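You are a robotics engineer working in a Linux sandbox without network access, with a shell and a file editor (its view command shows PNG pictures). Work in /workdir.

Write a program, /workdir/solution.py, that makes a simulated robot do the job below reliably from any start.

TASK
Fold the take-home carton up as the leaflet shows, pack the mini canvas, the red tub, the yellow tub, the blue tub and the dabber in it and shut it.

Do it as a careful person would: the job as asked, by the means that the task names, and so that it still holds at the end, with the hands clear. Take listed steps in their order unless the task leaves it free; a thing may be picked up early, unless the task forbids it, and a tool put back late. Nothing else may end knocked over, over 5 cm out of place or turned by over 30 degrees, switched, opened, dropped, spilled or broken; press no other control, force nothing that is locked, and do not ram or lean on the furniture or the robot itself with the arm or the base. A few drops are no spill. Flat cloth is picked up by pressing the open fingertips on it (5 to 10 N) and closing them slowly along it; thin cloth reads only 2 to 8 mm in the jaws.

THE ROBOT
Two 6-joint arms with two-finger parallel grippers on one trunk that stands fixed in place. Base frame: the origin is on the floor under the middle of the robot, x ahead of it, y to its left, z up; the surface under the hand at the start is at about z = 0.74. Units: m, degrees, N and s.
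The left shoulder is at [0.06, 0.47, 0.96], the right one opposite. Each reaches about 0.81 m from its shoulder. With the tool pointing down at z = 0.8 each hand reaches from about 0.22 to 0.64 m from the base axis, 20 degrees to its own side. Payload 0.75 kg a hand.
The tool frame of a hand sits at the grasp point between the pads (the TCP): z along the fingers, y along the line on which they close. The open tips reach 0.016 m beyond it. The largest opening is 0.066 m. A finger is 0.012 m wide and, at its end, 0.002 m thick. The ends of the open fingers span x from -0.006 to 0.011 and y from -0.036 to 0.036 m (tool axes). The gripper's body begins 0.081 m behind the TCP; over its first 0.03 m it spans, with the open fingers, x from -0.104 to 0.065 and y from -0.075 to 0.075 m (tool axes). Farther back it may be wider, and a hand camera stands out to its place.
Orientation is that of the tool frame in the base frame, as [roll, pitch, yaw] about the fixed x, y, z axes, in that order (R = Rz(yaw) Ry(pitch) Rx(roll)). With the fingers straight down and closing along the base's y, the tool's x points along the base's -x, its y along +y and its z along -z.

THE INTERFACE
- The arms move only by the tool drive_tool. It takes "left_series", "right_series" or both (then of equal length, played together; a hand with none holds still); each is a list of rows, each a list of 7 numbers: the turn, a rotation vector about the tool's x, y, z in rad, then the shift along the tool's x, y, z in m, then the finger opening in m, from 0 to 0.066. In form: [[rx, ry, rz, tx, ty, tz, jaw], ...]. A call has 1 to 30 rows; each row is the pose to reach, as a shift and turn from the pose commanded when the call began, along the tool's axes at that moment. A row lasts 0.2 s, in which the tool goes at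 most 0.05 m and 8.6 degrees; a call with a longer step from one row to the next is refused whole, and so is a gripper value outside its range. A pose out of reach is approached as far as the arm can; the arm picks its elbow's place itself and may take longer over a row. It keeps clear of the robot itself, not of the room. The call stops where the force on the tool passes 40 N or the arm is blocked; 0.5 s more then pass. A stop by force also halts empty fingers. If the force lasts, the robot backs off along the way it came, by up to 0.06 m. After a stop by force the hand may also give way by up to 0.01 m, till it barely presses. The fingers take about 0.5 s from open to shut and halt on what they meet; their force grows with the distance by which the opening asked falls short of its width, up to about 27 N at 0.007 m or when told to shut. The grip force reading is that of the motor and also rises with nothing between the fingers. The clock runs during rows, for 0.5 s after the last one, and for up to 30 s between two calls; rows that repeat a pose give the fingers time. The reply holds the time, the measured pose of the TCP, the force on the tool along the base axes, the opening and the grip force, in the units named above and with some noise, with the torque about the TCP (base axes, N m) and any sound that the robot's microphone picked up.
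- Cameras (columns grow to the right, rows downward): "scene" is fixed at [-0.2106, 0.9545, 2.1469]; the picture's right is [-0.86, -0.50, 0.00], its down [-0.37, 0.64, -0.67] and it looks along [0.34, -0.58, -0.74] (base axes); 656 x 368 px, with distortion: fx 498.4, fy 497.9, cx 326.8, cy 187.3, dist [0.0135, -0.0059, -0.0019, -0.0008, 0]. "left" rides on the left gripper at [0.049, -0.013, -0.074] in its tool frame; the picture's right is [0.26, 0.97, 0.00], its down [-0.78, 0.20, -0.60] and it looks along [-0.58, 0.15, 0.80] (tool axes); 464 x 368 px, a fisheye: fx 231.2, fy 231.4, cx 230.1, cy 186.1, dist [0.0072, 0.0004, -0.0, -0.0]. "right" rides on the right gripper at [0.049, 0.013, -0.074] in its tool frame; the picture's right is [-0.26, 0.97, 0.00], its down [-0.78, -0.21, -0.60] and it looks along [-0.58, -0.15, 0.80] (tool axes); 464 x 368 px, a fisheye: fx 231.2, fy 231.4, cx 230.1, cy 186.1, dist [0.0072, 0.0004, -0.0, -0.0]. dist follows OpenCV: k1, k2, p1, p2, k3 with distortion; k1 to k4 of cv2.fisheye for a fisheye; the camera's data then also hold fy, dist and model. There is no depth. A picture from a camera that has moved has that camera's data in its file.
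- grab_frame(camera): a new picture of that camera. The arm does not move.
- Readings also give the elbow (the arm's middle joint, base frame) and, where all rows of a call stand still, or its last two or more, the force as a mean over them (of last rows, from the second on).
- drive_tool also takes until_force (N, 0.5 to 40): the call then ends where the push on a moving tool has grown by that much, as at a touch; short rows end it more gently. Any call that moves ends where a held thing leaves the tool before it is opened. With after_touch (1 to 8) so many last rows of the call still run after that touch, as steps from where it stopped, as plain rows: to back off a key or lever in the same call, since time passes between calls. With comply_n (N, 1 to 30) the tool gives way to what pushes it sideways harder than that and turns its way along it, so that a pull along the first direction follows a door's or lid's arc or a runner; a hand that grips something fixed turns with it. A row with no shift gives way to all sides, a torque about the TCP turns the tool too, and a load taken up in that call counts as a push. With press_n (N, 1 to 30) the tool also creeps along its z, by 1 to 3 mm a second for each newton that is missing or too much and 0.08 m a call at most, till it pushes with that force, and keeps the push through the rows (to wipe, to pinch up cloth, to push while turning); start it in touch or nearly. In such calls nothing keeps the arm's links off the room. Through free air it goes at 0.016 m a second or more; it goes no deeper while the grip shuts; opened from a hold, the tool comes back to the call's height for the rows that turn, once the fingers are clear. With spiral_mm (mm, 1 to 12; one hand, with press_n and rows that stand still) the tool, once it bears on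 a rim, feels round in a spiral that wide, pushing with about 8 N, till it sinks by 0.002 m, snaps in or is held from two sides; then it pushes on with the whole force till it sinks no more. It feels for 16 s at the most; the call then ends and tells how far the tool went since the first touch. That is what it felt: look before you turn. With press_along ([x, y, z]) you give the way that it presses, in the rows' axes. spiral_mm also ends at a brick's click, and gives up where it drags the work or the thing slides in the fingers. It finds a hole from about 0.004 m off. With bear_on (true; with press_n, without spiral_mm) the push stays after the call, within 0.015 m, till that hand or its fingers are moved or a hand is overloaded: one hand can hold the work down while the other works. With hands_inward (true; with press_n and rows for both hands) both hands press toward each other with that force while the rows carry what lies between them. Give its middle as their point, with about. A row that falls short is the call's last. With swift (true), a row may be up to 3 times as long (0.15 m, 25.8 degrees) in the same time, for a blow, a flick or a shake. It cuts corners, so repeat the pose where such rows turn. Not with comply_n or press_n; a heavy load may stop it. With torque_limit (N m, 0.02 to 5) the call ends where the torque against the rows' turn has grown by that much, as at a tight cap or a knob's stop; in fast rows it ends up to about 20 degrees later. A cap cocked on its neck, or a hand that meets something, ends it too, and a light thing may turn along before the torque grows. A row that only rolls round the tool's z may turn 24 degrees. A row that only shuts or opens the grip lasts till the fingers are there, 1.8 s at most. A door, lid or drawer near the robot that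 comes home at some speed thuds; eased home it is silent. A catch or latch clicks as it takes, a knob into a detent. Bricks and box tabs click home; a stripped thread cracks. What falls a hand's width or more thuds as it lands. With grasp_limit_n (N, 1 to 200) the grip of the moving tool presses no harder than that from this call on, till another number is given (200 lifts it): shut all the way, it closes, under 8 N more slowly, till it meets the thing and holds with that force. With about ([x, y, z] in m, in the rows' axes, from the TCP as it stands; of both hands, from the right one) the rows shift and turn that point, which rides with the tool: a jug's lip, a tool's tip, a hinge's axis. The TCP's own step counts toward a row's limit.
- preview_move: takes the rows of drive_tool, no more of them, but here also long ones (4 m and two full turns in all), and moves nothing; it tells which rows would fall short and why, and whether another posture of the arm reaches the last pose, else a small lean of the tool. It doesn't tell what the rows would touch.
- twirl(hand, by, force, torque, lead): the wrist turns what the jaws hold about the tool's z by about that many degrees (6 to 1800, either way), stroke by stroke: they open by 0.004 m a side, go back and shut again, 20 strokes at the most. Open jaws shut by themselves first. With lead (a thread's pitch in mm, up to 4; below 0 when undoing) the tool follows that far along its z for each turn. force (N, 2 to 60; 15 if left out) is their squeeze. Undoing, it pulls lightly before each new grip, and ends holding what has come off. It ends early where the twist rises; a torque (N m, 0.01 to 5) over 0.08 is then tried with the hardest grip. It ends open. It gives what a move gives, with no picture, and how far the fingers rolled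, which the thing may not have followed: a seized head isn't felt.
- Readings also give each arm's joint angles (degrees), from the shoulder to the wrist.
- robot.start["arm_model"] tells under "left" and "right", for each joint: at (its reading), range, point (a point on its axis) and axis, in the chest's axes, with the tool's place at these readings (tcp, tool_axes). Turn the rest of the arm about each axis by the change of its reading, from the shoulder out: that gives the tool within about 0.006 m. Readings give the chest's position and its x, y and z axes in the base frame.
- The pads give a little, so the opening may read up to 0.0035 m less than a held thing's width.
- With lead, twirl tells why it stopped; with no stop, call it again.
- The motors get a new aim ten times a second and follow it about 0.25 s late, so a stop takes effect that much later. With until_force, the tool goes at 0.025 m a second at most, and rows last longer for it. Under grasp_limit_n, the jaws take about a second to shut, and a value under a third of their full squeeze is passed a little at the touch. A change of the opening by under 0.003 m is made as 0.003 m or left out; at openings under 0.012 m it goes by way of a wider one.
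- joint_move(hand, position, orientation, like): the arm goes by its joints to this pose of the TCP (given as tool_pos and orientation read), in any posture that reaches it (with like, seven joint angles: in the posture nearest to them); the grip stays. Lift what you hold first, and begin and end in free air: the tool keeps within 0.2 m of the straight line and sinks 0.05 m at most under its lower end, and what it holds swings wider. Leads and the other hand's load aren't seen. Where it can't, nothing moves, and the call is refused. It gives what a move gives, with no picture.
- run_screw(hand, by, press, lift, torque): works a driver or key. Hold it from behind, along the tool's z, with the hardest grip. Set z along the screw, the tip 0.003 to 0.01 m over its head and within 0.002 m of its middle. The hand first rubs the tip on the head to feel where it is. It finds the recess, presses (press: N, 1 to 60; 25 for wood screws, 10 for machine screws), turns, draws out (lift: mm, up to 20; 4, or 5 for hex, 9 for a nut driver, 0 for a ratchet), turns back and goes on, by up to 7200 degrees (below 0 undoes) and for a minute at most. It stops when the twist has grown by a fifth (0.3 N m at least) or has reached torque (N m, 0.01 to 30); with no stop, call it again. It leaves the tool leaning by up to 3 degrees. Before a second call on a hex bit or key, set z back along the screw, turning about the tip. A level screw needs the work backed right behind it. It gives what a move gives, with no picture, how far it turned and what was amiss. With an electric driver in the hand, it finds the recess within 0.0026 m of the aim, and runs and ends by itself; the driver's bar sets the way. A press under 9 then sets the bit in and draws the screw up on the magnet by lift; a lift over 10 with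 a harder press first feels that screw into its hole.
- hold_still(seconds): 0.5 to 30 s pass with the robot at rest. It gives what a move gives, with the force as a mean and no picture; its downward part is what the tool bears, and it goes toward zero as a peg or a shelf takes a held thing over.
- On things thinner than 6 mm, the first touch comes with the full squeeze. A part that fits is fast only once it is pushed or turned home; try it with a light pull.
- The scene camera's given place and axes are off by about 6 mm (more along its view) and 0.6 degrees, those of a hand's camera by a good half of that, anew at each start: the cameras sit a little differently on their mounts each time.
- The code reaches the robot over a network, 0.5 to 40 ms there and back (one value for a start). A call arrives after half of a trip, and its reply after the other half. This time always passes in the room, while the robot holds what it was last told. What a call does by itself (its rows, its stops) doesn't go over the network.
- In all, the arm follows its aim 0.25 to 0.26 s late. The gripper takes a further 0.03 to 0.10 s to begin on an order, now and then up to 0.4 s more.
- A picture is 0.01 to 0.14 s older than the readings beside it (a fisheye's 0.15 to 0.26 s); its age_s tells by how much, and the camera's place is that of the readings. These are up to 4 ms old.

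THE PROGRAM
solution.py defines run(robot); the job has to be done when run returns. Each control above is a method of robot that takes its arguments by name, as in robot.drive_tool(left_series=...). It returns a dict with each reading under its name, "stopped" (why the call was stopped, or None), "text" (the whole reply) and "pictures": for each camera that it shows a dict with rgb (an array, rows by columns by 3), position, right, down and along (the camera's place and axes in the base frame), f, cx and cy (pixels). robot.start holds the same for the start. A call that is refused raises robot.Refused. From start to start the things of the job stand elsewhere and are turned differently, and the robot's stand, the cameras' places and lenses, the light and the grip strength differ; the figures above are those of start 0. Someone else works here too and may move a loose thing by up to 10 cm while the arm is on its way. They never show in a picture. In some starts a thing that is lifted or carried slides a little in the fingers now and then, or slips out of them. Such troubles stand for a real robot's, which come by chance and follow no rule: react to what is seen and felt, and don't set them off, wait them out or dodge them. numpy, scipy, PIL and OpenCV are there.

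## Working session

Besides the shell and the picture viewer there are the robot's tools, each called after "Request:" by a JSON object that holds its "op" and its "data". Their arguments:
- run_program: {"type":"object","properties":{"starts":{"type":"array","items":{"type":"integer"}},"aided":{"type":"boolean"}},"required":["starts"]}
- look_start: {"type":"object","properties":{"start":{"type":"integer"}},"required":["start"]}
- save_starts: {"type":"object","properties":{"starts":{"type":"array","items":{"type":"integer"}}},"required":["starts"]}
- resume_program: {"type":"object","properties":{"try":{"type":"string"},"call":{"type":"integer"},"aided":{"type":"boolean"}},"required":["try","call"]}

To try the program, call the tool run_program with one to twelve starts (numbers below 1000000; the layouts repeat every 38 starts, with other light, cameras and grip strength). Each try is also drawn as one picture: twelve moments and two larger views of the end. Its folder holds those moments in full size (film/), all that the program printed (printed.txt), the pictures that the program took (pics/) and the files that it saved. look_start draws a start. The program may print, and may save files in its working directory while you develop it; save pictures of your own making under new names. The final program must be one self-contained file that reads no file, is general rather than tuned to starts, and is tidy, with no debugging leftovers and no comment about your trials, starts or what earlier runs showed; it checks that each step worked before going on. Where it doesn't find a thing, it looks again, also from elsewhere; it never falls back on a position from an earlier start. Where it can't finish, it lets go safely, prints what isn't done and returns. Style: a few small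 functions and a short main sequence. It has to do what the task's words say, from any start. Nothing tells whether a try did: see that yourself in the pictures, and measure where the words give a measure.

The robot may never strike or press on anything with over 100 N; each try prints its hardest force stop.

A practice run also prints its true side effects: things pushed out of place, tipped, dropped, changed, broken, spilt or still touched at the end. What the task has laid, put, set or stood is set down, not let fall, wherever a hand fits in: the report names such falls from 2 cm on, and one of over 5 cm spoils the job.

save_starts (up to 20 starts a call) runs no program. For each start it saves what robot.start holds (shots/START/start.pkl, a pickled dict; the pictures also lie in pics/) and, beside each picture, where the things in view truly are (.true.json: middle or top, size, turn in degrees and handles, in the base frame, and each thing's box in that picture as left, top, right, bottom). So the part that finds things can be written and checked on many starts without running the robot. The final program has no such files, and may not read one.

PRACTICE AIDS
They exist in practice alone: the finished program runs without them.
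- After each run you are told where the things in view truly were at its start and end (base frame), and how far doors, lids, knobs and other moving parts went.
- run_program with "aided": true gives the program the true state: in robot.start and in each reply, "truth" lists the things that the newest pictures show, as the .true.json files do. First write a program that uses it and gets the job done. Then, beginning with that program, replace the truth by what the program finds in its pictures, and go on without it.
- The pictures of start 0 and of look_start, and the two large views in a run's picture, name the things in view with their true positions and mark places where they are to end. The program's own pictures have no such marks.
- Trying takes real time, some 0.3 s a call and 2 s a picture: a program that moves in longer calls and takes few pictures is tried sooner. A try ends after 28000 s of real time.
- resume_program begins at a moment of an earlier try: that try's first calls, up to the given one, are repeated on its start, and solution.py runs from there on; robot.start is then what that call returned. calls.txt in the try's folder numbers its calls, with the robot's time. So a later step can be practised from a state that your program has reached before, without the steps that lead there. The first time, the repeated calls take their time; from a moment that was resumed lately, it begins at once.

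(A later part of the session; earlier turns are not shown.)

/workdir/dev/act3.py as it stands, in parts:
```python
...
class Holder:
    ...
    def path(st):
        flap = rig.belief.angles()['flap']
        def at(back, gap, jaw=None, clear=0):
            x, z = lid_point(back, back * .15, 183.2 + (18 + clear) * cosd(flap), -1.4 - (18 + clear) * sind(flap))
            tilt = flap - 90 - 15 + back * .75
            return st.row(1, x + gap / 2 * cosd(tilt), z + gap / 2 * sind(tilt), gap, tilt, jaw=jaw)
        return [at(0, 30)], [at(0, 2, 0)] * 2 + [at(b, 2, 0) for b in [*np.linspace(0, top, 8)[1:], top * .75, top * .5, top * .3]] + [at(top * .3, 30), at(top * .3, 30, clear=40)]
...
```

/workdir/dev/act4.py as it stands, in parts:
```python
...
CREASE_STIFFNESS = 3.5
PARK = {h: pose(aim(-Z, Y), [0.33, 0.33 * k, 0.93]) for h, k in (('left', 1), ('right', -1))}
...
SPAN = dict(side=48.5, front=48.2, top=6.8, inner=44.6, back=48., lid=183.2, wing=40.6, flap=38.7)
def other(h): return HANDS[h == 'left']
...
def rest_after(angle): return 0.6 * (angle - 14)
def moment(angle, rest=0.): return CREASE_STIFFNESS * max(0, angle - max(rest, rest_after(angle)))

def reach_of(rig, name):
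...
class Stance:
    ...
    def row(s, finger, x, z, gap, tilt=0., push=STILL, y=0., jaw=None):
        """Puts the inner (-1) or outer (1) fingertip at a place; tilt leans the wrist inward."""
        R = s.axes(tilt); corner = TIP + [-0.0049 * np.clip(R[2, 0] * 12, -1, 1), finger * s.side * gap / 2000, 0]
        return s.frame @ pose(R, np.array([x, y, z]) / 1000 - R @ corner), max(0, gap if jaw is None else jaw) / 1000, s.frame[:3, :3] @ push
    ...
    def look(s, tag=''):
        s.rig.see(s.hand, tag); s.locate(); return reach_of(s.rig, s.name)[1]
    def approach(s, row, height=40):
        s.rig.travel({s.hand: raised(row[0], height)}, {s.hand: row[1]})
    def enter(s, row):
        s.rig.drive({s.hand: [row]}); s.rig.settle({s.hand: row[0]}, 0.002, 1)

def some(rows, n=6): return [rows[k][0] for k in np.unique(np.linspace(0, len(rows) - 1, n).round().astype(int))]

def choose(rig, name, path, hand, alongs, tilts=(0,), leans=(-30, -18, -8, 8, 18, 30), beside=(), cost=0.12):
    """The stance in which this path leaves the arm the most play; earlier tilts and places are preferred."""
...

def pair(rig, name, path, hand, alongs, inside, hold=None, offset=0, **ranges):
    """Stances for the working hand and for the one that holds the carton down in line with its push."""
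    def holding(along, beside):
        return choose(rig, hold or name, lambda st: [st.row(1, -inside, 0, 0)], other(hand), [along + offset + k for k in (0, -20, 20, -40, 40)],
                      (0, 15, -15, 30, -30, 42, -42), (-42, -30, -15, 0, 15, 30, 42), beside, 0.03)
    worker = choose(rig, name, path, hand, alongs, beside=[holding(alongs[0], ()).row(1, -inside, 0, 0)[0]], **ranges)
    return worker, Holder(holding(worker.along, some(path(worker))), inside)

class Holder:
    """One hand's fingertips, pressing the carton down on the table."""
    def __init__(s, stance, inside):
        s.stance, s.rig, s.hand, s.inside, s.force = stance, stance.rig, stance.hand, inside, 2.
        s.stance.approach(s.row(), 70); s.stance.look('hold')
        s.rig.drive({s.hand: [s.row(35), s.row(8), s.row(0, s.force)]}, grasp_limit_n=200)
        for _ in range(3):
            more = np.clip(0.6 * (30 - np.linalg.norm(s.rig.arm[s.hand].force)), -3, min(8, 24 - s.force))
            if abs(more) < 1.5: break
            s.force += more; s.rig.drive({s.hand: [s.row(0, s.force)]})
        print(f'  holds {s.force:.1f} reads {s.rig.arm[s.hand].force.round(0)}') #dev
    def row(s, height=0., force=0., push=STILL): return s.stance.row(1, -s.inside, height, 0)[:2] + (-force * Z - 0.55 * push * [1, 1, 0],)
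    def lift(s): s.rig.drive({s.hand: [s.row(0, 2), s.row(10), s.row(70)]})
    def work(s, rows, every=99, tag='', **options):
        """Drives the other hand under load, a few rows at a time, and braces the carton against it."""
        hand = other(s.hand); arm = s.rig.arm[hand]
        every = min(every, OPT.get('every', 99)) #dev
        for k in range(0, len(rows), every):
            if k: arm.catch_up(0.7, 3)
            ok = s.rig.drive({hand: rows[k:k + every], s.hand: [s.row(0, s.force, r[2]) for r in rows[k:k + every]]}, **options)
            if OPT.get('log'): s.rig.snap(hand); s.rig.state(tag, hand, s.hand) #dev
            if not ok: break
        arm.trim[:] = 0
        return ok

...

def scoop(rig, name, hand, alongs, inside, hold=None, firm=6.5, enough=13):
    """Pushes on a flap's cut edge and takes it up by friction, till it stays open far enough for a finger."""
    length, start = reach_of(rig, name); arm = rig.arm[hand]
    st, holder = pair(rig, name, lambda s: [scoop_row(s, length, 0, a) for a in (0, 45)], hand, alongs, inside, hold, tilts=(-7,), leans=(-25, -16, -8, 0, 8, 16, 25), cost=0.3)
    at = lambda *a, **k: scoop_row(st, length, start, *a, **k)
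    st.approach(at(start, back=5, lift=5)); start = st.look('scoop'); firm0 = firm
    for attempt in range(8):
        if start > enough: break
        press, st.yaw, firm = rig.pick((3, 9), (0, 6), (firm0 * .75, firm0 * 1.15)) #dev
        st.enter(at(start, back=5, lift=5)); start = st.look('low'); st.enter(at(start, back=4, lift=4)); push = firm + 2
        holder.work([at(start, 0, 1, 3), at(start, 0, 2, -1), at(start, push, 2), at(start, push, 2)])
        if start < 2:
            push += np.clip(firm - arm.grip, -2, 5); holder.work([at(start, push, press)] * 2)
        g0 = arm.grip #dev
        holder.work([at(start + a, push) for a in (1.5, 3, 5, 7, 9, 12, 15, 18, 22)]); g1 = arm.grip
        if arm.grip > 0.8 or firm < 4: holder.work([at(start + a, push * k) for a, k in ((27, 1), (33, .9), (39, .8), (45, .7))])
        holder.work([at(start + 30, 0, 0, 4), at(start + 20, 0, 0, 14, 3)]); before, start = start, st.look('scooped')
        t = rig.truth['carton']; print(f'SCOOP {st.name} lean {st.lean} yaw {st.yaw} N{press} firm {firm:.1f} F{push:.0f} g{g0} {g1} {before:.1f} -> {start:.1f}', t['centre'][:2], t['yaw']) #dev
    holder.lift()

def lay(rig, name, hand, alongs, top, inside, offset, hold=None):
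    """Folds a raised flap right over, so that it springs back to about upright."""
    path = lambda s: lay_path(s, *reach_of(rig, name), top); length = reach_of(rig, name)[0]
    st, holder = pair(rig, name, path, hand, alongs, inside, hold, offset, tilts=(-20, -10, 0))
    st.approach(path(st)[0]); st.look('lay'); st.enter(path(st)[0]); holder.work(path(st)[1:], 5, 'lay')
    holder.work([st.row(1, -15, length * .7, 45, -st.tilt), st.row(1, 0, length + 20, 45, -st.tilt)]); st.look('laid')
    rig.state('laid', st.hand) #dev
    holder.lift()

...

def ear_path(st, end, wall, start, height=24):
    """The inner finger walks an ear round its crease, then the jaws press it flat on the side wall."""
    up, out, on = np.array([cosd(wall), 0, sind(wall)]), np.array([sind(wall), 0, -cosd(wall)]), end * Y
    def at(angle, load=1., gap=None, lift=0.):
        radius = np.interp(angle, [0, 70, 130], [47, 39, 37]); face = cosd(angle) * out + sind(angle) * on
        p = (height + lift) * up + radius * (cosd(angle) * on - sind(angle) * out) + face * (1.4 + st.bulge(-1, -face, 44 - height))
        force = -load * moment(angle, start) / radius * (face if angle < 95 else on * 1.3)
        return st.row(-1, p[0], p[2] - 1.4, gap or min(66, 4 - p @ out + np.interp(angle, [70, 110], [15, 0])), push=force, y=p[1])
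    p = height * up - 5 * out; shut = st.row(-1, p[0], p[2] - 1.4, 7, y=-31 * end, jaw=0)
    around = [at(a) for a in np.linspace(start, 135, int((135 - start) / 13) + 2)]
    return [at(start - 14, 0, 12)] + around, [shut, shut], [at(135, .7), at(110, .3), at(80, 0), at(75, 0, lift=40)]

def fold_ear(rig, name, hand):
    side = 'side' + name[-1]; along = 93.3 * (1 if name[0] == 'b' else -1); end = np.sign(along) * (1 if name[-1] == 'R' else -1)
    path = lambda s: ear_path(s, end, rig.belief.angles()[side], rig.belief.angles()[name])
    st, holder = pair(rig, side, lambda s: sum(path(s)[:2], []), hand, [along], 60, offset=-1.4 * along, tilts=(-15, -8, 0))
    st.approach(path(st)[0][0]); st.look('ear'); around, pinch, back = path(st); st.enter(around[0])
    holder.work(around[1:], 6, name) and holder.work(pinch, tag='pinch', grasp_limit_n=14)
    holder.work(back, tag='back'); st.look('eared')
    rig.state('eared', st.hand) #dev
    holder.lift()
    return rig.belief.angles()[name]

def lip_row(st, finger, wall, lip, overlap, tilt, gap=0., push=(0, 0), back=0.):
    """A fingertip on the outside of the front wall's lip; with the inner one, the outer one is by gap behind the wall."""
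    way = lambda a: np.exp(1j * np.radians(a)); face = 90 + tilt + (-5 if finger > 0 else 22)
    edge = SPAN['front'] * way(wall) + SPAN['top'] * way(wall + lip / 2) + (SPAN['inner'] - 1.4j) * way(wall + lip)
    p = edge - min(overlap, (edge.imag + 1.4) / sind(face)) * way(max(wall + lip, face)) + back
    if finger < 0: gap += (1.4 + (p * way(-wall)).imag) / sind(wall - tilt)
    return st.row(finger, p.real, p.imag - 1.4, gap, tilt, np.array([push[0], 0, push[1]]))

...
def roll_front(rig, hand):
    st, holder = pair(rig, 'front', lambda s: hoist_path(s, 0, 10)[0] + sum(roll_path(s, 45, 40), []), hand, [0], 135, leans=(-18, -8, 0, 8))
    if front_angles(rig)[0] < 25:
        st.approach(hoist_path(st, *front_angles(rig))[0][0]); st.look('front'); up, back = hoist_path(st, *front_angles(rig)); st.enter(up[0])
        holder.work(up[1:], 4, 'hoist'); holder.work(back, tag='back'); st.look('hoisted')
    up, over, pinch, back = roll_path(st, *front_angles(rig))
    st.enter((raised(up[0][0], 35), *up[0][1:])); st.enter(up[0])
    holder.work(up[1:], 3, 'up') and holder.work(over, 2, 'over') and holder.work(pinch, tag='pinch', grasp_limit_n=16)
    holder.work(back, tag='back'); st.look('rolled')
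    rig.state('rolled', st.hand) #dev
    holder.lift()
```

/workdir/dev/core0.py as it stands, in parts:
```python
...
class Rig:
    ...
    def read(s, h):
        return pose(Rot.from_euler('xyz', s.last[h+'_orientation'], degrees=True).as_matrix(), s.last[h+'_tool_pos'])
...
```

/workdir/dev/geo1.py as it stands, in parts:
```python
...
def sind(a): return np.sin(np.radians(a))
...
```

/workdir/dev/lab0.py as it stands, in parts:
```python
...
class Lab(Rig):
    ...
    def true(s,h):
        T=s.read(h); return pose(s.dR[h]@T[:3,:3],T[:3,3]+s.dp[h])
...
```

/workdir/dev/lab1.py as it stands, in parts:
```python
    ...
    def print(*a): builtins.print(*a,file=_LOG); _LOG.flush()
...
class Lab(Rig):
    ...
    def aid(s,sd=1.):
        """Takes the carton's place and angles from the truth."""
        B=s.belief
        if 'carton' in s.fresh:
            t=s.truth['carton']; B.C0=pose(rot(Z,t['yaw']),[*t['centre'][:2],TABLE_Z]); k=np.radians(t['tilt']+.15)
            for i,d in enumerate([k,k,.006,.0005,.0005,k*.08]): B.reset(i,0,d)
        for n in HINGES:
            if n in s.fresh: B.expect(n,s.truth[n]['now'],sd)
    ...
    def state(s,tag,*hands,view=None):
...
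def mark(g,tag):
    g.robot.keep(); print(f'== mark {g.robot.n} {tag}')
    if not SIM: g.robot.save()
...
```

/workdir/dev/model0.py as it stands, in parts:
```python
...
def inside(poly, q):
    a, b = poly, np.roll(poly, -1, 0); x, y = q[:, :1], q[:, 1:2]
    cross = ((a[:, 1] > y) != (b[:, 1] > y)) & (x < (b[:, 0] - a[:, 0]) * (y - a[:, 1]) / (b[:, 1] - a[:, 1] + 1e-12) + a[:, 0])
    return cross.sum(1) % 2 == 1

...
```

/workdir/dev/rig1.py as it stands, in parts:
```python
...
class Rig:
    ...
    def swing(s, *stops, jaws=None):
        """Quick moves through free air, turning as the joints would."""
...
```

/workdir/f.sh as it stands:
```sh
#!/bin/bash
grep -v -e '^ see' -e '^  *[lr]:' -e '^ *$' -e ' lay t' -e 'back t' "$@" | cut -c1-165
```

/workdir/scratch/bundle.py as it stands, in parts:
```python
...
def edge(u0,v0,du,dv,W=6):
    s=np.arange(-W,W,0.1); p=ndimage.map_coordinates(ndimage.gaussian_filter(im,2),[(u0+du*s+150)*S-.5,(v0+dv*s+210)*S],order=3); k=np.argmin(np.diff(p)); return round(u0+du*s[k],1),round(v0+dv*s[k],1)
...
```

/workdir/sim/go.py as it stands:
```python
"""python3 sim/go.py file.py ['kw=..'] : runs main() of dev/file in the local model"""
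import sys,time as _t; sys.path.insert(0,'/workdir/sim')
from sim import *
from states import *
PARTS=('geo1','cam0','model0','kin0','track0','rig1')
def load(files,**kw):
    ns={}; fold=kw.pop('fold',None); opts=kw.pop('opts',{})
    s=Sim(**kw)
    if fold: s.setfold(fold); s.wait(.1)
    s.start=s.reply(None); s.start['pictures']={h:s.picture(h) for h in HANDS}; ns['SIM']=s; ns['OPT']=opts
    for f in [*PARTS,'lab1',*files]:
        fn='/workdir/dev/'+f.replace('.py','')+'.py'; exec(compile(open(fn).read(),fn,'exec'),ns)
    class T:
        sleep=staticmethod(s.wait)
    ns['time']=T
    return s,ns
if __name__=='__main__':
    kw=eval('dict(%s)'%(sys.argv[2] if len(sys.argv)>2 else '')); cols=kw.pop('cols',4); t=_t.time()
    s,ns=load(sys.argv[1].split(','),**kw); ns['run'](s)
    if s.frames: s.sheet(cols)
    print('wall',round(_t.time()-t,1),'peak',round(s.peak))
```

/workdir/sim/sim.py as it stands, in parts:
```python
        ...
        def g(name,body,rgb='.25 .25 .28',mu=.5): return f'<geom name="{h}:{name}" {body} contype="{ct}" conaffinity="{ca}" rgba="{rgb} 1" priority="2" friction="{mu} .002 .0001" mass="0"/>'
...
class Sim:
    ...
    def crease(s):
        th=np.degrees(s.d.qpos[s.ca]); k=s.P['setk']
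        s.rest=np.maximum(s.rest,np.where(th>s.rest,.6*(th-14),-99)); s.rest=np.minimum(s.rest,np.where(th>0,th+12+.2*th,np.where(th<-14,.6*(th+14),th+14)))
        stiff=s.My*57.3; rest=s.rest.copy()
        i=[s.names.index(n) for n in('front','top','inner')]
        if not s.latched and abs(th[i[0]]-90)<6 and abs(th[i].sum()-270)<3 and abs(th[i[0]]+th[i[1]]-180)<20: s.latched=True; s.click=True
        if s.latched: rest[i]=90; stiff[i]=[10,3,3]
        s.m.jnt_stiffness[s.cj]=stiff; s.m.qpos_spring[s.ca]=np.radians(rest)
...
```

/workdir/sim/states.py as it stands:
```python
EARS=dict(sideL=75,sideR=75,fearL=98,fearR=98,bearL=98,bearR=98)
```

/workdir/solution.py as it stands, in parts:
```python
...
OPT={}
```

```bash
cd /workdir && cp dev/act4.py dev/act5.py && python3 - <<'EOF'
import re
s=open('dev/act5.py').read()
s=s.replace("def moment(angle, rest=0.): return CREASE_STIFFNESS * max(0, angle - max(rest, rest_after(angle)))",
"def moment(angle, rest=0.): return CREASE_STIFFNESS * max(0, angle - max(rest, rest_after(angle)))\ndef way(angle): return np.exp(1j * np.radians(angle))")
a=s.index("def pair("); b=s.index("class Holder")
s=s[:a]+'''def pair(rig, name, path, hand, alongs, hold, **ranges):
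    """Stances for the working hand and for the one that holds the carton down; hold is a crease, places along it and a distance inside it."""
    def holding(beside):
        return choose(rig, hold[0], lambda st: [st.row(1, -hold[2], 0, 0)], other(hand), hold[1], (0, 15, -15, 30, -30, 42, -42), (-42, -30, -15, 0, 15, 30, 42), beside, 0.03)
    worker = choose(rig, name, path, hand, alongs, beside=[holding(()).row(1, -hold[2], 0, 0)[0]], **ranges)
    return worker, Holder(holding(some(path(worker))), hold[2])

'''+s[b:]
s=s.replace("0.6 * (30 - np.linalg.norm(s.rig.arm[s.hand].force)), -3, min(8, 24 - s.force))","0.6 * (26 - np.linalg.norm(s.rig.arm[s.hand].force)), -3, min(8, 20 - s.force))")
s=s.replace("def scoop(rig, name, hand, alongs, inside, hold=None, firm=6.5, enough=13):","def scoop(rig, name, hand, alongs, hold, firm=6.5, enough=13):").replace("hand, alongs, inside, hold, tilts=(-7,), leans=(-25, -16, -8, 0, 8, 16, 25), cost=0.3)","hand, alongs, hold, tilts=(-7,), leans=(-25, -16, -8, 0, 8, 16, 25), cost=0.5)")
s=s.replace("def lay(rig, name, hand, alongs, top, inside, offset, hold=None):","def lay(rig, name, hand, alongs, top, hold):").replace("hand, alongs, inside, hold, offset, tilts=(-20, -10, 0))","hand, alongs, hold, tilts=(-20, -10, 0))")
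s=s.replace("height=24):","height=21):").replace("force = -load * moment(angle, start) / radius * (face if angle < 95 else on * 1.3)","force = -load * 0.3 * moment(angle, start) / radius * (face if angle < 95 else on * 1.3)")
s=s.replace("hand, [along], 60, offset=-1.4 * along, tilts=(-15, -8, 0))","hand, [along], (side, [-k * along for k in (.4, .2, .6, .8)], 60), tilts=(-15, -8, 0), leans=(-42, -30, -18, -8, 8, 18, 30, 42))")
a=s.index("def lip_row(")
s=s[:a]+'''def lip_point(wall, lip, along, off=0.):
    """A place on the inner wall, as outward + i upward from the front crease."""
    return SPAN['front'] * way(wall) + SPAN['top'] * way(wall + lip / 2) + (along - 1j * off) * way(wall + lip)

def front_angles(rig):
    angles = rig.belief.angles(); return angles['front'], angles['top'] + angles['inner']

def lift_lip(rig, hand, side):
    """Pushes on the inner wall's side edge and takes it up by friction, till the front stays off the table."""
    def at(st, wall, inward=0., down=0., back=0., lift=0.):
        start, lip = front_angles(rig); p = lip_point(start + wall, lip + .7 * wall, 36); y = (-96.5 - p.real - st.along) * (1 if side == 'sideR' else -1)
        return st.row(1, -4.3 + back, max(-2.8, p.imag - 2.8 - min(start, 4)) + lift, 62, push=np.array([-inward, 0, -down]), y=y)
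    st, holder = pair(rig, side, lambda s: [at(s, 0), at(s, 35)], hand, [-187], (side, [-70, -55, -40], 91), tilts=(-10,), leans=(-16, -8, 0, 8, 16), cost=0.5)
    st.approach(at(st, 0, back=6, lift=6)); st.look('lip')
    for attempt in range(4):
        if front_angles(rig)[0] > 9: break
        push = 4 + attempt / 2
        st.enter(at(st, 0, back=6, lift=6)); st.look('low'); st.enter(at(st, 0, back=4, lift=4))
        holder.work([at(st, 0, 0, 1, 3), at(st, 0, 0, 2, -1), at(st, 0, push, 2), at(st, 0, push, 2)], tag='push')
        holder.work([at(st, a, push) for a in (1, 2, 4, 6, 9, 12, 16, 20, 25, 30, 35, 40)], 4, 'lift')
        holder.work([at(st, 30, 0, 0, 2), at(st, 24, 0, 0, 12), at(st, 20, 0, 0, 15, 10)]); st.look('lipped')
        rig.state('lipped', st.hand) #dev
    holder.lift()

def lip_row(st, wall, lip, overlap, tilt, gap=0., push=(0, 0), back=0.):
    """The inner fingertip on the outside of the inner wall, the outer one by gap behind the front wall."""
    face = 112 + tilt; edge = lip_point(wall, lip, SPAN['inner'], 1.4)
    p = edge - min(overlap, (edge.imag - 2) / sind(face)) * way(max(wall + lip, face)) + back
    gap = np.clip(gap + (1.4 + (p * way(-wall)).imag) / sind(wall - tilt), 0, 64) if gap is not None else 0
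    return st.row(-1, p.real, p.imag - 1.4, gap, tilt, np.array([push[0], 0, push[1]]))

ROLL = [(30, 12, -38, 0, .5), (44, 26, -38, -1, .5), (54, 42, -38, -1.5, 0), (60, 60, -35, -2, -1), (63, 80, -32, -2, -2), (66, 97, -30, -1, -3), (70, 112, -28, 0, -3.5)]
def roll_path(st, wall, lip):
    """The inner finger turns the lip over, the outer one stands the wall up, and the inner one rolls the lip down inside."""
    over = [lip_row(st, wall, lip, 14, -38, None, back=10), lip_row(st, wall, lip, 14, -38, None)] + [lip_row(st, w, l, 14, t, None if l < 50 else 12, f) for w, l, t, *f in ROLL if w + l > wall + lip + 10]
    down = [lip_row(st, w, l, np.interp(l, [110, 170], [15, 17]), np.interp(l, [100, 170], [-28, 0]), 0, (np.interp(l, [100, 170], [-3, -6]), np.interp(l, [90, 140], [-2, -5])))
            for w, l in ((70, 112), (78, 108), (86, 104), (90, 110), (90, 125), (90, 140), (90, 155), (90, 170))]
    shut = st.row(-1, -8, 20, 9.5, push=-7 * X, jaw=0)
    return over, down, [shut, shut], [st.row(-1, -18, 25, 30), st.row(-1, -18, 75, 30)]

def roll_front(rig, hand):
    st, holder = pair(rig, 'front', lambda s: sum(roll_path(s, *front_angles(rig)), []), hand, [0], ('front', [0, -20, 20, -40, 40], 140), leans=(-18, -8, 0, 8))
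    st.approach(roll_path(st, *front_angles(rig))[0][0]); st.look('front')
    over, down, pinch, back = roll_path(st, *front_angles(rig)); st.enter(over[0])
    holder.work(over[1:], 3, 'over') and holder.work(down, 2, 'down') and holder.work(pinch, tag='pinch', grasp_limit_n=16)
    holder.work(back, tag='back'); st.look('rolled')
    rig.state('rolled', st.hand) #dev
    holder.lift()
'''
open('dev/act5.py','w').write(s)
EOF
cat > dev/h1.py <<'EOF'
def main(g):
    A=lambda n:g.belief.angles()[n]
    def need(n,lo):
        g.aid(); assert A(n)>lo,(n,A(n)); mark(g,n)
        if OPT.get('upto')==n and lo>20: raise KeyboardInterrupt
    try:
        if not hasattr(g,'begun'):
            g.begun=1; g.swing(PARK)
        OPT['log']=1
        if A('front')<9: lift_lip(g,'right',OPT.get('side','sideR')); need('front',5)
        if A('front')<80: roll_front(g,'right'); need('front',80)
    except KeyboardInterrupt: pass
EOF
cat >> sim/states.py <<'EOF'
EARS2=dict(sideL=66,sideR=66,fearL=85,fearR=85,bearL=85,bearR=85)
EOF
python3 sim/go.py act5,h1 "C=(.39,-.085,0),off=1,edge=.24,cols=6,mu_f=.33,mu_t=.25,ear=1,fold=EARS2,opts=dict(view=dict(az=0,el=3,at=(0,-120,50),width=.26,size=(220,180)))" | ./f.sh
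```

```text
 stance sideR left along -55 lean -42 tilt 15 side 1 score 4.7
 stance sideR right along -187 lean 0 tilt -10 side 1 score 14.2
 stance sideR left along -55 lean -42 tilt 15 side 1 score 4.7
  holds 13.6 reads [-6. 12. 21.]
#14 push t=12.5 | r [57 -188  6] e[0 -1 0] F[6 0 -1] gap 62.1/0 | hold 21 | sideL=66 fearL=85 bearL=85 sideR=66 fearR=85 bearR=85 | [0.393, -0.09, 0.741] 0 0
#16 lift t=13.8 | r [56 -188  17] e[-0 -1 -1] F[6 0 -7] gap 62.5/2 | hold 21 | front=5 top=3 inner=2 | [0.393, -0.09, 0.742] 0 0
#18 lift t=15.1 | r [55 -179  44] e[-1 -1 -1] F[4 -1 -7] gap 62.4/2 | hold 20 | front=18 top=9 inner=8 | [0.393, -0.09, 0.741] 0 0
#20 lift t=16.4 | r [46 -146  73] e[-10  6 -2] F[1 -0 -6] gap 62.0/0 | hold 20 | front=1 top=-0 inner=-0 | [0.393, -0.09, 0.742] 0 0
#22 t=17.5 | r [72 -178  55] e[-0 -0 0] F[-4 -1 3] gap 62.0/0 | hold 21 | | [0.393, -0.09, 0.742] 0 0
#23 lipped t=17.8 | r [72 -178  55] e[-0 -0 0] F[-4 -1 3] gap 62.0/0 | | [0.393, -0.09, 0.741] 0 0
#29 push t=21.6 | r [56 -187  6] e[-0 1 1] F[6 0 -1] gap 62.1/1 | hold 19 | | [0.393, -0.09, 0.741] 0 0
#31 lift t=22.9 | r [55 -187  17] e[-1 -0 -1] F[6 0 -7] gap 62.5/2 | hold 18 | front=7 top=2 inner=2 | [0.393, -0.09, 0.741] 0 0
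#33 lift t=24.2 | r [57 -178  43] e[-2 -1 -1] F[4 -0 -7] gap 62.5/2 | hold 18 | front=21 top=8 inner=7 | [0.393, -0.09, 0.741] -1 0
#35 lift t=25.5 | r [49 -145  73] e[-10  5 -2] F[1 -0 -6] gap 62.0/0 | hold 18 | front=8 top=-0 inner=-0 | [0.393, -0.09, 0.741] -1 0
#37 t=26.6 | r [74 -177  55] e[0 -1 0] F[-4 -1 3] gap 62.0/0 | hold 18 | | [0.393, -0.09, 0.741] -1 0
#38 lipped t=26.8 | r [74 -177  55] e[0 -1 0] F[-4 -1 3] gap 62.0/0 | | [0.393, -0.09, 0.742] -1 0
#44 push t=30.7 | r [55 -187  11] e[-2 -0 -3] F[6 -0 -3] gap 62.4/1 | hold 17 | | [0.393, -0.09, 0.741] -1 0
#46 lift t=32.0 | r [56 -185  23] e[-4 -2 -2] F[4 -1 -7] gap 62.5/2 | hold 16 | front=16 | [0.393, -0.09, 0.741] -2 0
#48 lift t=33.3 | r [51 -166  50] e[-9 5 -1] F[1 1 -7] gap 62.0/0 | hold 16 | front=9 | [0.393, -0.09, 0.741] -2 0
#50 lift t=34.6 | r [55 -137  79] e[-5 3 1] F[-2 -2 0] gap 62.0/0 | hold 16 | | [0.393, -0.09, 0.741] -2 0
#52 t=35.7 | r [75 -171  62] e[0 -1 0] F[-3 -0 0] gap 62.0/0 | hold 17 | | [0.393, -0.09, 0.741] -2 0
#53 lipped t=35.9 | r [75 -171  62] e[0 -1 0] F[-3 -0 0] gap 62.0/0 | | [0.393, -0.09, 0.742] -2 0
#59 push t=39.8 | r [55 -187  11] e[-2 0 -2] F[6 -0 -3] gap 62.4/2 | hold 16 | | [0.393, -0.09, 0.741] -2 0
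#61 lift t=41.1 | r [55 -185  24] e[-5 -1 -2] F[4 -1 -7] gap 62.5/2 | hold 16 | front=16 | [0.393, -0.09, 0.741] -3 0
#63 lift t=42.4 | r [55 -171  50] e[-5 -0 -2] F[2 -0 -7] gap 62.0/0 | hold 16 | front=12 top=3 inner=3 | [0.393, -0.09, 0.741] -3 0
#65 lift t=43.7 | r [50 -133  79] e[-8 7 1] F[-2 -2 1] gap 62.0/0 | hold 15 | front=8 top=-0 inner=-0 | [0.393, -0.09, 0.742] -3 0
#67 t=44.8 | r [75 -171  62] e[0 -1 0] F[-2 -0 -0] gap 62.0/0 | hold 16 | | [0.393, -0.09, 0.742] -3 0
#68 lipped t=45.0 | r [75 -171  62] e[0 -1 0] F[-2 -0 -0] gap 62.0/0 | | [0.393, -0.09, 0.742] -3 0
== mark 69 front
 stance front left along -20 lean 0 tilt 15 side 1 score 10.4
 stance front right along 0 lean -18 tilt 0 side -1 score 3.9
 stance front left along -40 lean 15 tilt 0 side 1 score 8.5
  holds 14.7 reads [-4.  7. 23.]
#80 over t=57.4 | r [-2 -148  71] e[3 0 2] F[0 -0 -7] gap 0.0/17 | hold 22 | front=43 top=16 inner=12 | [0.393, -0.09, 0.741] -3 0
#82 over t=58.5 | r [-6 -112  60] e[-0 2 1] F[-4 -5 8] gap 47.8/0 | hold 21 | front=65 top=44 inner=34 | [0.393, -0.09, 0.741] -3 0
#84 over t=59.4 | r [-5 -99 50] e[-0 2 8] F[-5 -4 16] gap 48.8/2 | hold 22 | front=72 top=53 inner=43 sideL=72 fearL=110 sideR=72 fearR=110 | [0.393, -0.089, 0.741] 
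#86 down t=60.3 | r [-5 -89 51] e[-0 2 5] F[-4 -8 13] gap 37.1/3 | hold 21 | front=79 inner=45 sideL=77 fearL=123 sideR=77 fearR=123 | [0.393, -0.088, 0.741] -3 0
#88 down t=61.2 | r [-5 -80 46] e[0 5 8] F[-5 -7 17] gap 40.1/6 | hold 21 | front=90 top=49 sideL=83 fearL=138 sideR=83 fearR=138 | [0.393, -0.086, 0.741] -3 0
#90 down t=62.1 | r [-3 -82 51] e[3 14 22] F[-4 -4 28] gap 29.3/4 | hold 20 | front=92 top=54 inner=36 | [0.394, -0.078, 0.741] -3 0
   !! 91 force
#92 down t=62.9 | r [-3 -89 59] e[0 0 0] F[3 2 3] gap 16.8/0 | hold 1 | front=84 top=50 inner=33 sideL=70 fearL=117 sideR=70 fearR=117 | [0.397, -0.066, 0.742] -2 0
#95 rolled t=64.4 | r [-10 -123  74] e[0 -2 -5] F[2 1 -6] gap 29.9/0 | | [0.397, -0.062, 0.741] -2 0
Traceback (most recent call last):
  File "/workdir/dev/lab1.py", line 89, in run
    try: main(g)
         ~~~~^^^
  File "/workdir/dev/h1.py", line 11, in main
    if A('front')<80: roll_front(g,'right'); need('front',80)
                                             ~~~~^^^^^^^^^^^^
  File "/workdir/dev/h1.py", line 4, in need
    g.aid(); assert A(n)>lo,(n,A(n)); mark(g,n)
                    ^^^^^^^
AssertionError: ('front', np.float64(50.7))
== mark 96 end
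wall 18.6 peak 43
```

View /workdir/scratch/a.png

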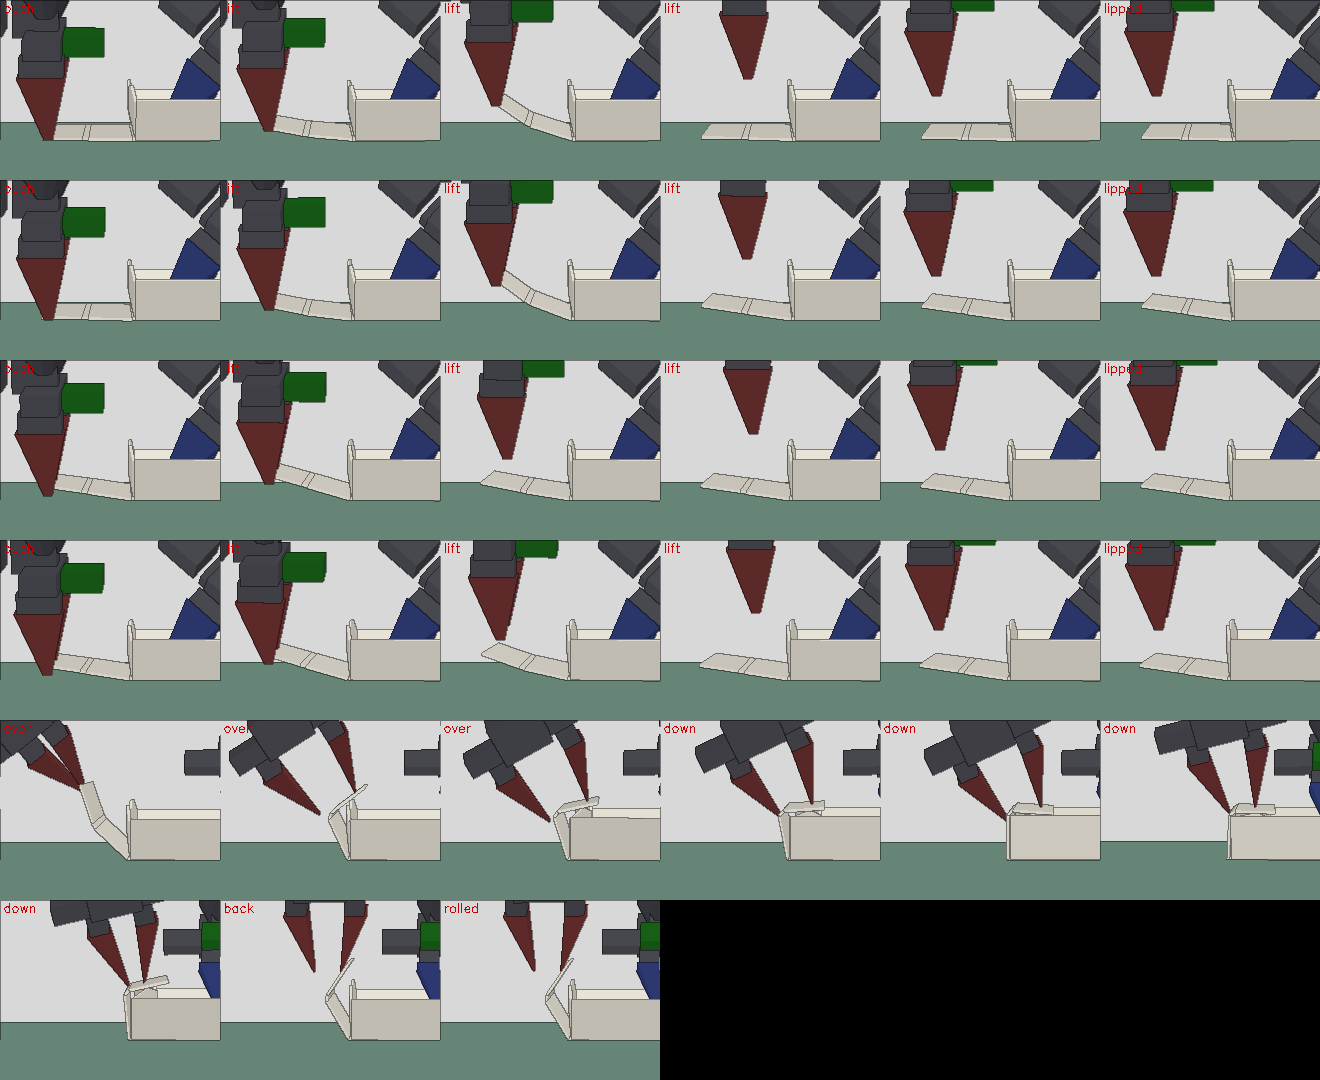

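```bash
cd /workdir && grep -H -E "side[LR]=1[3-9][0-9]" runs/*/log.txt runs/*/printed.txt 2>/dev/null | cut -c1-230 | head -20; python3 - <<'EOF'
import json,glob
f=sorted(glob.glob('/workdir/shots/8/pics/*.true.json'))
for x in f:
    d=json.load(open(x))
    d=d if isinstance(d,list) else d.get('things',d)
    for t in d:
        if 'carton' in t['name']: print({k:v for k,v in t.items() if k not in('box',)})
    break
EOF
```

```text
runs/022_start15/log.txt:#107 lay t=102.7 | r [-48 -47 29] e[-1 -3 -2] F[-11 -5  5] gap 39.7/2 | l [-0 67 7] e[1 -1 1] F[-3 9 24] gap 0.0/19 | sideL=134 | [0.471, -0.069, 0.741] 7.0 0
runs/022_start15/log.txt:#109 lay t=104.4 | r [-41 -47 22] e[-3 -3 5] F[-17 -10 22] gap 42.4/6 | l [-1 67 6] e[1 -1 1] F[-4 11 26] gap 0.0/19 | sideL=149 fearL=-32 bearL=-32 | [0.472, -0.069, 0.741] 7.0 0
runs/022_start15/log.txt:#111 lay t=105.1 | r [-37 -47 15] e[-1 -3 4] F[-19 -15 28] gap 42.9/8 | l [-0 67 6] e[1 -1 1] F[-6 10 25] gap 0.0/19 | sideL=161 fearL=-77 bearL=-77 | [0.472, -0.069, 0.741] 7.0 0
{'name': 'take-home carton', 'centre': [0.376, -0.053, 0.741], 'size': [0.183, 0.193, 0.003], 'yaw': -5.0, 'tilt': 0, 'foot_top_z': [0.74, 0.743]}
{'name': 'take-home carton inside', 'top': [0.376, -0.051, 0.743], 'size': [0.156, 0.156], 'yaw': -5.0}
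{'name': 'take-home carton front wall', 'centre': [0.366, -0.173, 0.741], 'moves': 'turns', 'axis': [-1.0, 0.08, 0.0], 'pivot': [0.368, -0.149, 0.741], 'now': -0.0, 'shut_open': [90.0, 0.0]}
{'name': 'take-home carton wall top', 'centre': [0.364, -0.201, 0.741], 'moves': 'turns', 'axis': [-1.0, 0.08, 0.0], 'pivot': [0.364, -0.197, 0.741], 'now': -0.0, 'shut_open': [90.0, 0.0]}
{'name': 'take-home carton left front ear', 'centre': [0.251, -0.165, 0.741], 'handles': [[0.259, -0.189, 0.741]], 'moves': 'turns', 'axis': [-1.0, 0.08, 0.0], 'pivot': [0.253, -0.136, 0.741], 'now': -0.0, 'shut_open': [90.0, 0.0]}
{'name': 'take-home carton inner wall', 'centre': [0.362, -0.227, 0.741], 'handles': [[0.361, -0.243, 0.741]], 'moves': 'turns', 'axis': [-1.0, 0.08, 0.0], 'pivot': [0.364, -0.204, 0.741], 'now': 0.0, 'shut_open': [90.0, 0.0]}
{'name': 'take-home carton left side', 'centre': [0.261, -0.043, 0.741], 'moves': 'turns', 'axis': [0.08, 1.0, 0.0], 'pivot': [0.285, -0.045, 0.741], 'now': -0.0, 'shut_open': [90.0, 0.0]}
{'name': 'take-home carton right front ear', 'centre': [0.481, -0.185, 0.741], 'handles': [[0.475, -0.207, 0.741]], 'moves': 'turns', 'axis': [-1.0, 0.08, 0.0], 'pivot': [0.484, -0.155, 0.741], 'now': -0.0, 'shut_open': [90.0, 0.0]}
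{'name': 'take-home carton right side', 'centre': [0.492, -0.063, 0.741], 'moves': 'turns', 'axis': [-0.08, -1.0, 0.0], 'pivot': [0.467, -0.061, 0.741], 'now': 0.0, 'shut_open': [90.0, 0.0]}
{'name': 'take-home carton left lid wing', 'centre': [0.291, 0.194, 0.741], 'handles': [[0.278, 0.206, 0.741]], 'moves': 'turns', 'axis': [0.08, 1.0, 0.0], 'pivot': [0.309, 0.19, 0.741], 'now': 0.0, 'shut_open': [90.0, 0.0]}
{'name': 'take-home carton lid', 'centre': [0.396, 0.182, 0.741], 'moves': 'turns', 'axis': [1.0, -0.08, 0.0], 'pivot': [0.388, 0.091, 0.741], 'now': 0.0, 'shut_open': [90.0, 0.0]}
```

```bash
cd /workdir && sed -n '/#107 lay/,$p' runs/022_start15/log.txt | grep -v '^ see' | cut -c1-220 | head -30; grep -h -o -E "side[LR]=[0-9]+" runs/02[3-8]*/log.txt | sort | uniq -c | sort -k2 | awk '{printf "%s(%s) ",$2,$1}'
```

```text
#107 lay t=102.7 | r [-48 -47 29] e[-1 -3 -2] F[-11 -5  5] gap 39.7/2 | l [-0 67 7] e[1 -1 1] F[-3 9 24] gap 0.0/19 | sideL=134 | [0.471, -0.069, 0.741] 7.0 0
#109 lay t=104.4 | r [-41 -47 22] e[-3 -3 5] F[-17 -10 22] gap 42.4/6 | l [-1 67 6] e[1 -1 1] F[-4 11 26] gap 0.0/19 | sideL=149 fearL=-32 bearL=-32 | [0.472, -0.069, 0.741] 7.0 0
#111 lay t=105.1 | r [-37 -47 15] e[-1 -3 4] F[-19 -15 28] gap 42.9/8 | l [-0 67 6] e[1 -1 1] F[-6 10 25] gap 0.0/19 | sideL=161 fearL=-77 bearL=-77 | [0.472, -0.069, 0.741] 7.0 0
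#114 laid t=106.7 | r [-74 -50 74] e[-2 -4 -4] F[8 5 -5] gap 40.2/0 | sideL=84 fearL=-38 bearL=-38 | [0.472, -0.069, 0.741] 7.0 0
== mark 114 laid
#116 later t=111.6 | r [-75 -50 75] e[-3 -5 -4] F[7 4 -4] gap 40.2/0 | sideL=83 fearL=-38 bearL=-38 | [0.472, -0.069, 0.741] 7.0 0
== mark 116 end
sideL=19(1) sideL=21(2) sideL=22(1) sideL=4(2) sideL=61(1) sideL=63(1) sideL=64(1) sideL=67(1) sideL=68(1) sideL=77(1) sideL=81(1) sideR=0(15) sideR=1(1) sideR=2(1) sideR=3(4) sideR=4(2) sideR=5(4) sideR=6(4) sideR=68(2) sideR=7(3) sideR=76(1) sideR=84(1) 
```

```bash
cd /workdir && python3 - <<'EOF'
s=open('dev/act5.py').read()
a=s.index("def lip_row("); b=s.index("def roll_front")
s=s[:a]+'''def lip_row(st, wall, lip, overlap, tilt, gap, inward, down, back=0.):
    """The inner fingertip on the outside of the inner wall; the outer one by gap behind the front wall, or beside it."""
    face = 112 + tilt; edge = lip_point(wall, lip, SPAN['inner'], 1.4)
    p = edge - min(overlap, (edge.imag - 2) / sind(face)) * way(max(wall + lip, face)) + back
    gap = 0 if gap < 0 else np.clip(gap + (1.4 + (p * way(-wall)).imag) / sind(wall - tilt), 0, 64)
    return st.row(-1, p.real, p.imag - 1.4, gap, tilt, np.array([-inward, 0, -down]))

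#        wall, lip, overlap, tilt, gap, inward, down
ROLL = [(30, 12, 16, -38, -1, 0, 0), (44, 26, 16, -38, -1, 1, 0), (54, 42, 16, -42, -1, 1.5, 0), (60, 60, 16, -48, -1, 2, 1), (62, 72, 15, -50, 8, 2, 1),
        (72, 64, 14, -52, 0, 3, 1), (82, 56, 13, -54, 0, 3, 1), (89, 52, 12, -54, 0, 4, 1), (90, 65, 11, -46, 0, 4, 2), (90, 80, 10, -36, 0, 4, 3), (90, 95, 10, -26, 0, 4, 5),
        (90, 110, 10, -16, 0, 4, 6), (90, 125, 11, -8, 0, 4, 6), (90, 140, 12, -3, 0, 4, 5), (90, 155, 14, 0, 0, 4, 4), (90, 170, 16, 0, 0, 4, 3)]
def roll_path(st, wall, lip):
    """The inner finger turns the lip over, the outer one stands the wall up, and the inner one rolls the lip down inside."""
    rows = [(wall, lip, 16, -38, -1, 0, 0, back) for back in (10, 0)] + [r for r in ROLL if r[0] + r[1] > min(wall + lip + 10, 125)]
    shut = st.row(-1, -8, 20, 9.5, push=-4 * X, jaw=0)
    return [lip_row(st, *r) for r in rows], [shut, shut], [st.row(-1, -18, 25, 30), st.row(-1, -18, 75, 30)]

'''+s[b:]
s=s.replace("over, down, pinch, back = roll_path","over, pinch, back = roll_path").replace("holder.work(over[1:], 3, 'over') and holder.work(down, 2, 'down') and","holder.work(over[1:], 2, 'over') and")
open('dev/act5.py','w').write(s)
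EOF
cat >> sim/states.py <<'EOF'
def E(S,e=85,**k): return dict(sideL=S,sideR=S,fearL=e,fearR=e,bearL=e,bearR=e,**k)
EOF
python3 sim/go.py act5,h1 "C=(.39,-.085,0),off=1,edge=.24,cols=6,mu_f=.33,mu_t=.25,ear=1,fold=E(80,front=10),opts=dict(view=dict(az=0,el=3,at=(0,-120,50),width=.2,size=(220,180)))" | ./f.sh
```

```text
 stance front left along 0 lean 15 tilt 15 side 1 score 12.2
 stance front right along 0 lean -18 tilt 0 side -1 score 5.5
 stance front left along -40 lean 0 tilt 15 side 1 score 9.9
  holds 14.4 reads [-4.  8. 24.]
#11 over t=10.9 | r [-4 -176  43] e[1 -2 -1] F[-0 0 -7] gap 0.0/16 | hold 24 | front=25 top=10 inner=9 sideL=80 fearL=85 bearL=85 sideR=80 fearR=85 bearR=85 | [0.39,
#13 over t=12.0 | r [-5 -124  78] e[-1 2 1] F[-3 -5 3] gap 0.0/17 | hold 23 | front=60 top=18 inner=13 | [0.39, -0.086, 0.741] 0 0
#15 over t=12.9 | r [-3 -112  58] e[1 2 1] F[1 -1 6] gap 43.8/0 | hold 23 | front=68 top=36 inner=26 | [0.39, -0.086, 0.741] 0 0
#17 over t=13.8 | r [-6 -93 61] e[-1 1 0] F[-4 -6 7] gap 43.4/1 | hold 22 | front=82 top=32 inner=24 fearL=88 fearR=88 | [0.39, -0.085, 0.742] 0 0
#19 over t=14.9 | r [-5 -81 54] e[-1 1 0] F[-0 -2 -3] gap 50.6/1 | hold 22 | front=90 top=36 inner=28 fearL=94 fearR=94 | [0.39, -0.085, 0.742] 0 0
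#21 over t=16.2 | r [-5 -78 44] e[-1 2 -0] F[-3 -4 6] gap 46.0/1 | hold 22 | top=51 inner=45 sideL=83 sideR=83 | [0.39, -0.084, 0.741] 0 0
#23 over t=17.5 | r [-5 -81 30] e[-1 1 -4] F[-3 -4 9] gap 36.7/2 | hold 22 | front=86 top=66 inner=66 sideL=87 fearL=89 sideR=87 fearR=89 | [0.39, -0.084, 0.741] 0 0
#25 over t=18.4 | r [-4 -87 22] e[-0 2 2] F[-3 -4 9] gap 25.5/4 | hold 21 | top=76 inner=77 | [0.39, -0.083, 0.741] 0 0
#27 over t=19.1 | r [-3 -89 12] e[1 2 1] F[1 0 8] gap 17.6/3 | hold 21 | front=88 top=81 inner=88 sideL=89 sideR=89 | [0.39, -0.084, 0.741] 0 0
   !! 28 sound: a click
#29 pinch t=20.0 | r [-2 -93 15] e[-1 0 -9] F[5  2 -14] gap 8.5/16 | hold 21 | top=90 inner=91 | [0.389, -0.086, 0.743] -1 1
       top>fearL[0,0,-1] top>fearR[0,0,-1] 
#32 rolled t=21.3 | r [-2 -94 79] e[0 -0 0] F[-0 1 -6] gap 30.0/0 | | [0.389, -0.086, 0.741] -1 0
== mark 33 front
== mark 33 end
wall 9.5 peak 24
```

View /workdir/scratch/a.png

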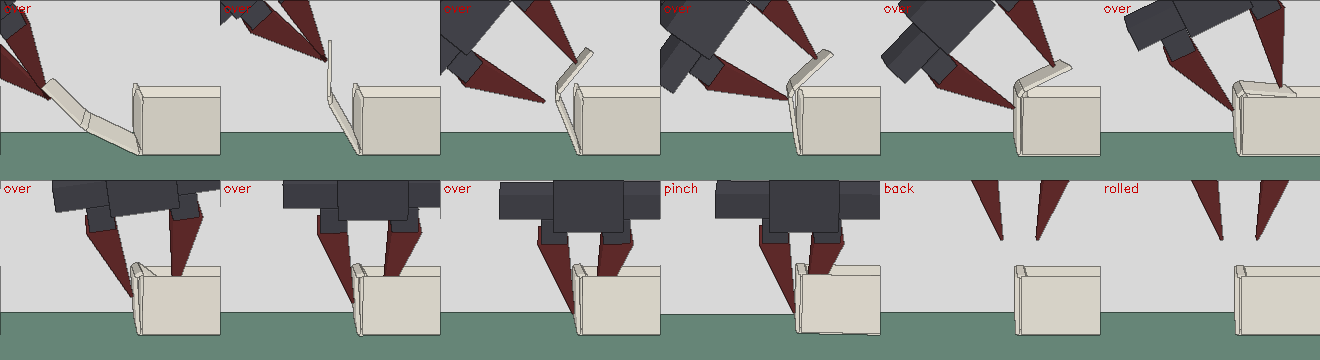

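```bash
cd /workdir && for cfg in "64 .4" "68 .4" "74 .4" "64 .15" "68 .9" "76 .9"; do set -- $cfg; (echo "S=$1 mu=$2 $(python3 sim/go.py act5,h1 "C=(.39,-.085,0),off=1,edge=.24,cols=6,mu_f=.33,mu_t=.25,mu_c=$2,ear=1,fold=E($1,front=10),opts=dict(view=dict(az=0,el=3,at=(0,-120,50),width=.2,size=(60,40)))" | grep -o -E "fearL=[0-9]+|click|force|peak.*" | tr '\n' ' ')") & if (( $(jobs -r | wc -l) >= 2 )); then wait -n; fi; done; wait
```

```text
S=68 mu=.4 fearL=85 fearL=91 fearL=106 fearL=115 force fearL=108 fearL=86 peak 42 
S=64 mu=.4 fearL=85 fearL=92 fearL=109 fearL=122 fearL=126 force fearL=120 fearL=88 peak 40 
S=74 mu=.4 fearL=85 fearL=88 fearL=100 fearL=102 fearL=89 click peak 23 
S=64 mu=.15 fearL=85 fearL=92 fearL=109 fearL=119 fearL=89 click peak 23 
S=68 mu=.9 fearL=85 fearL=91 fearL=109 fearL=113 fearL=115 force fearL=112 fearL=88 peak 43 
S=76 mu=.9 fearL=85 fearL=87 fearL=99 fearL=97 fearL=94 fearL=89 fearL=86 peak 38 
```

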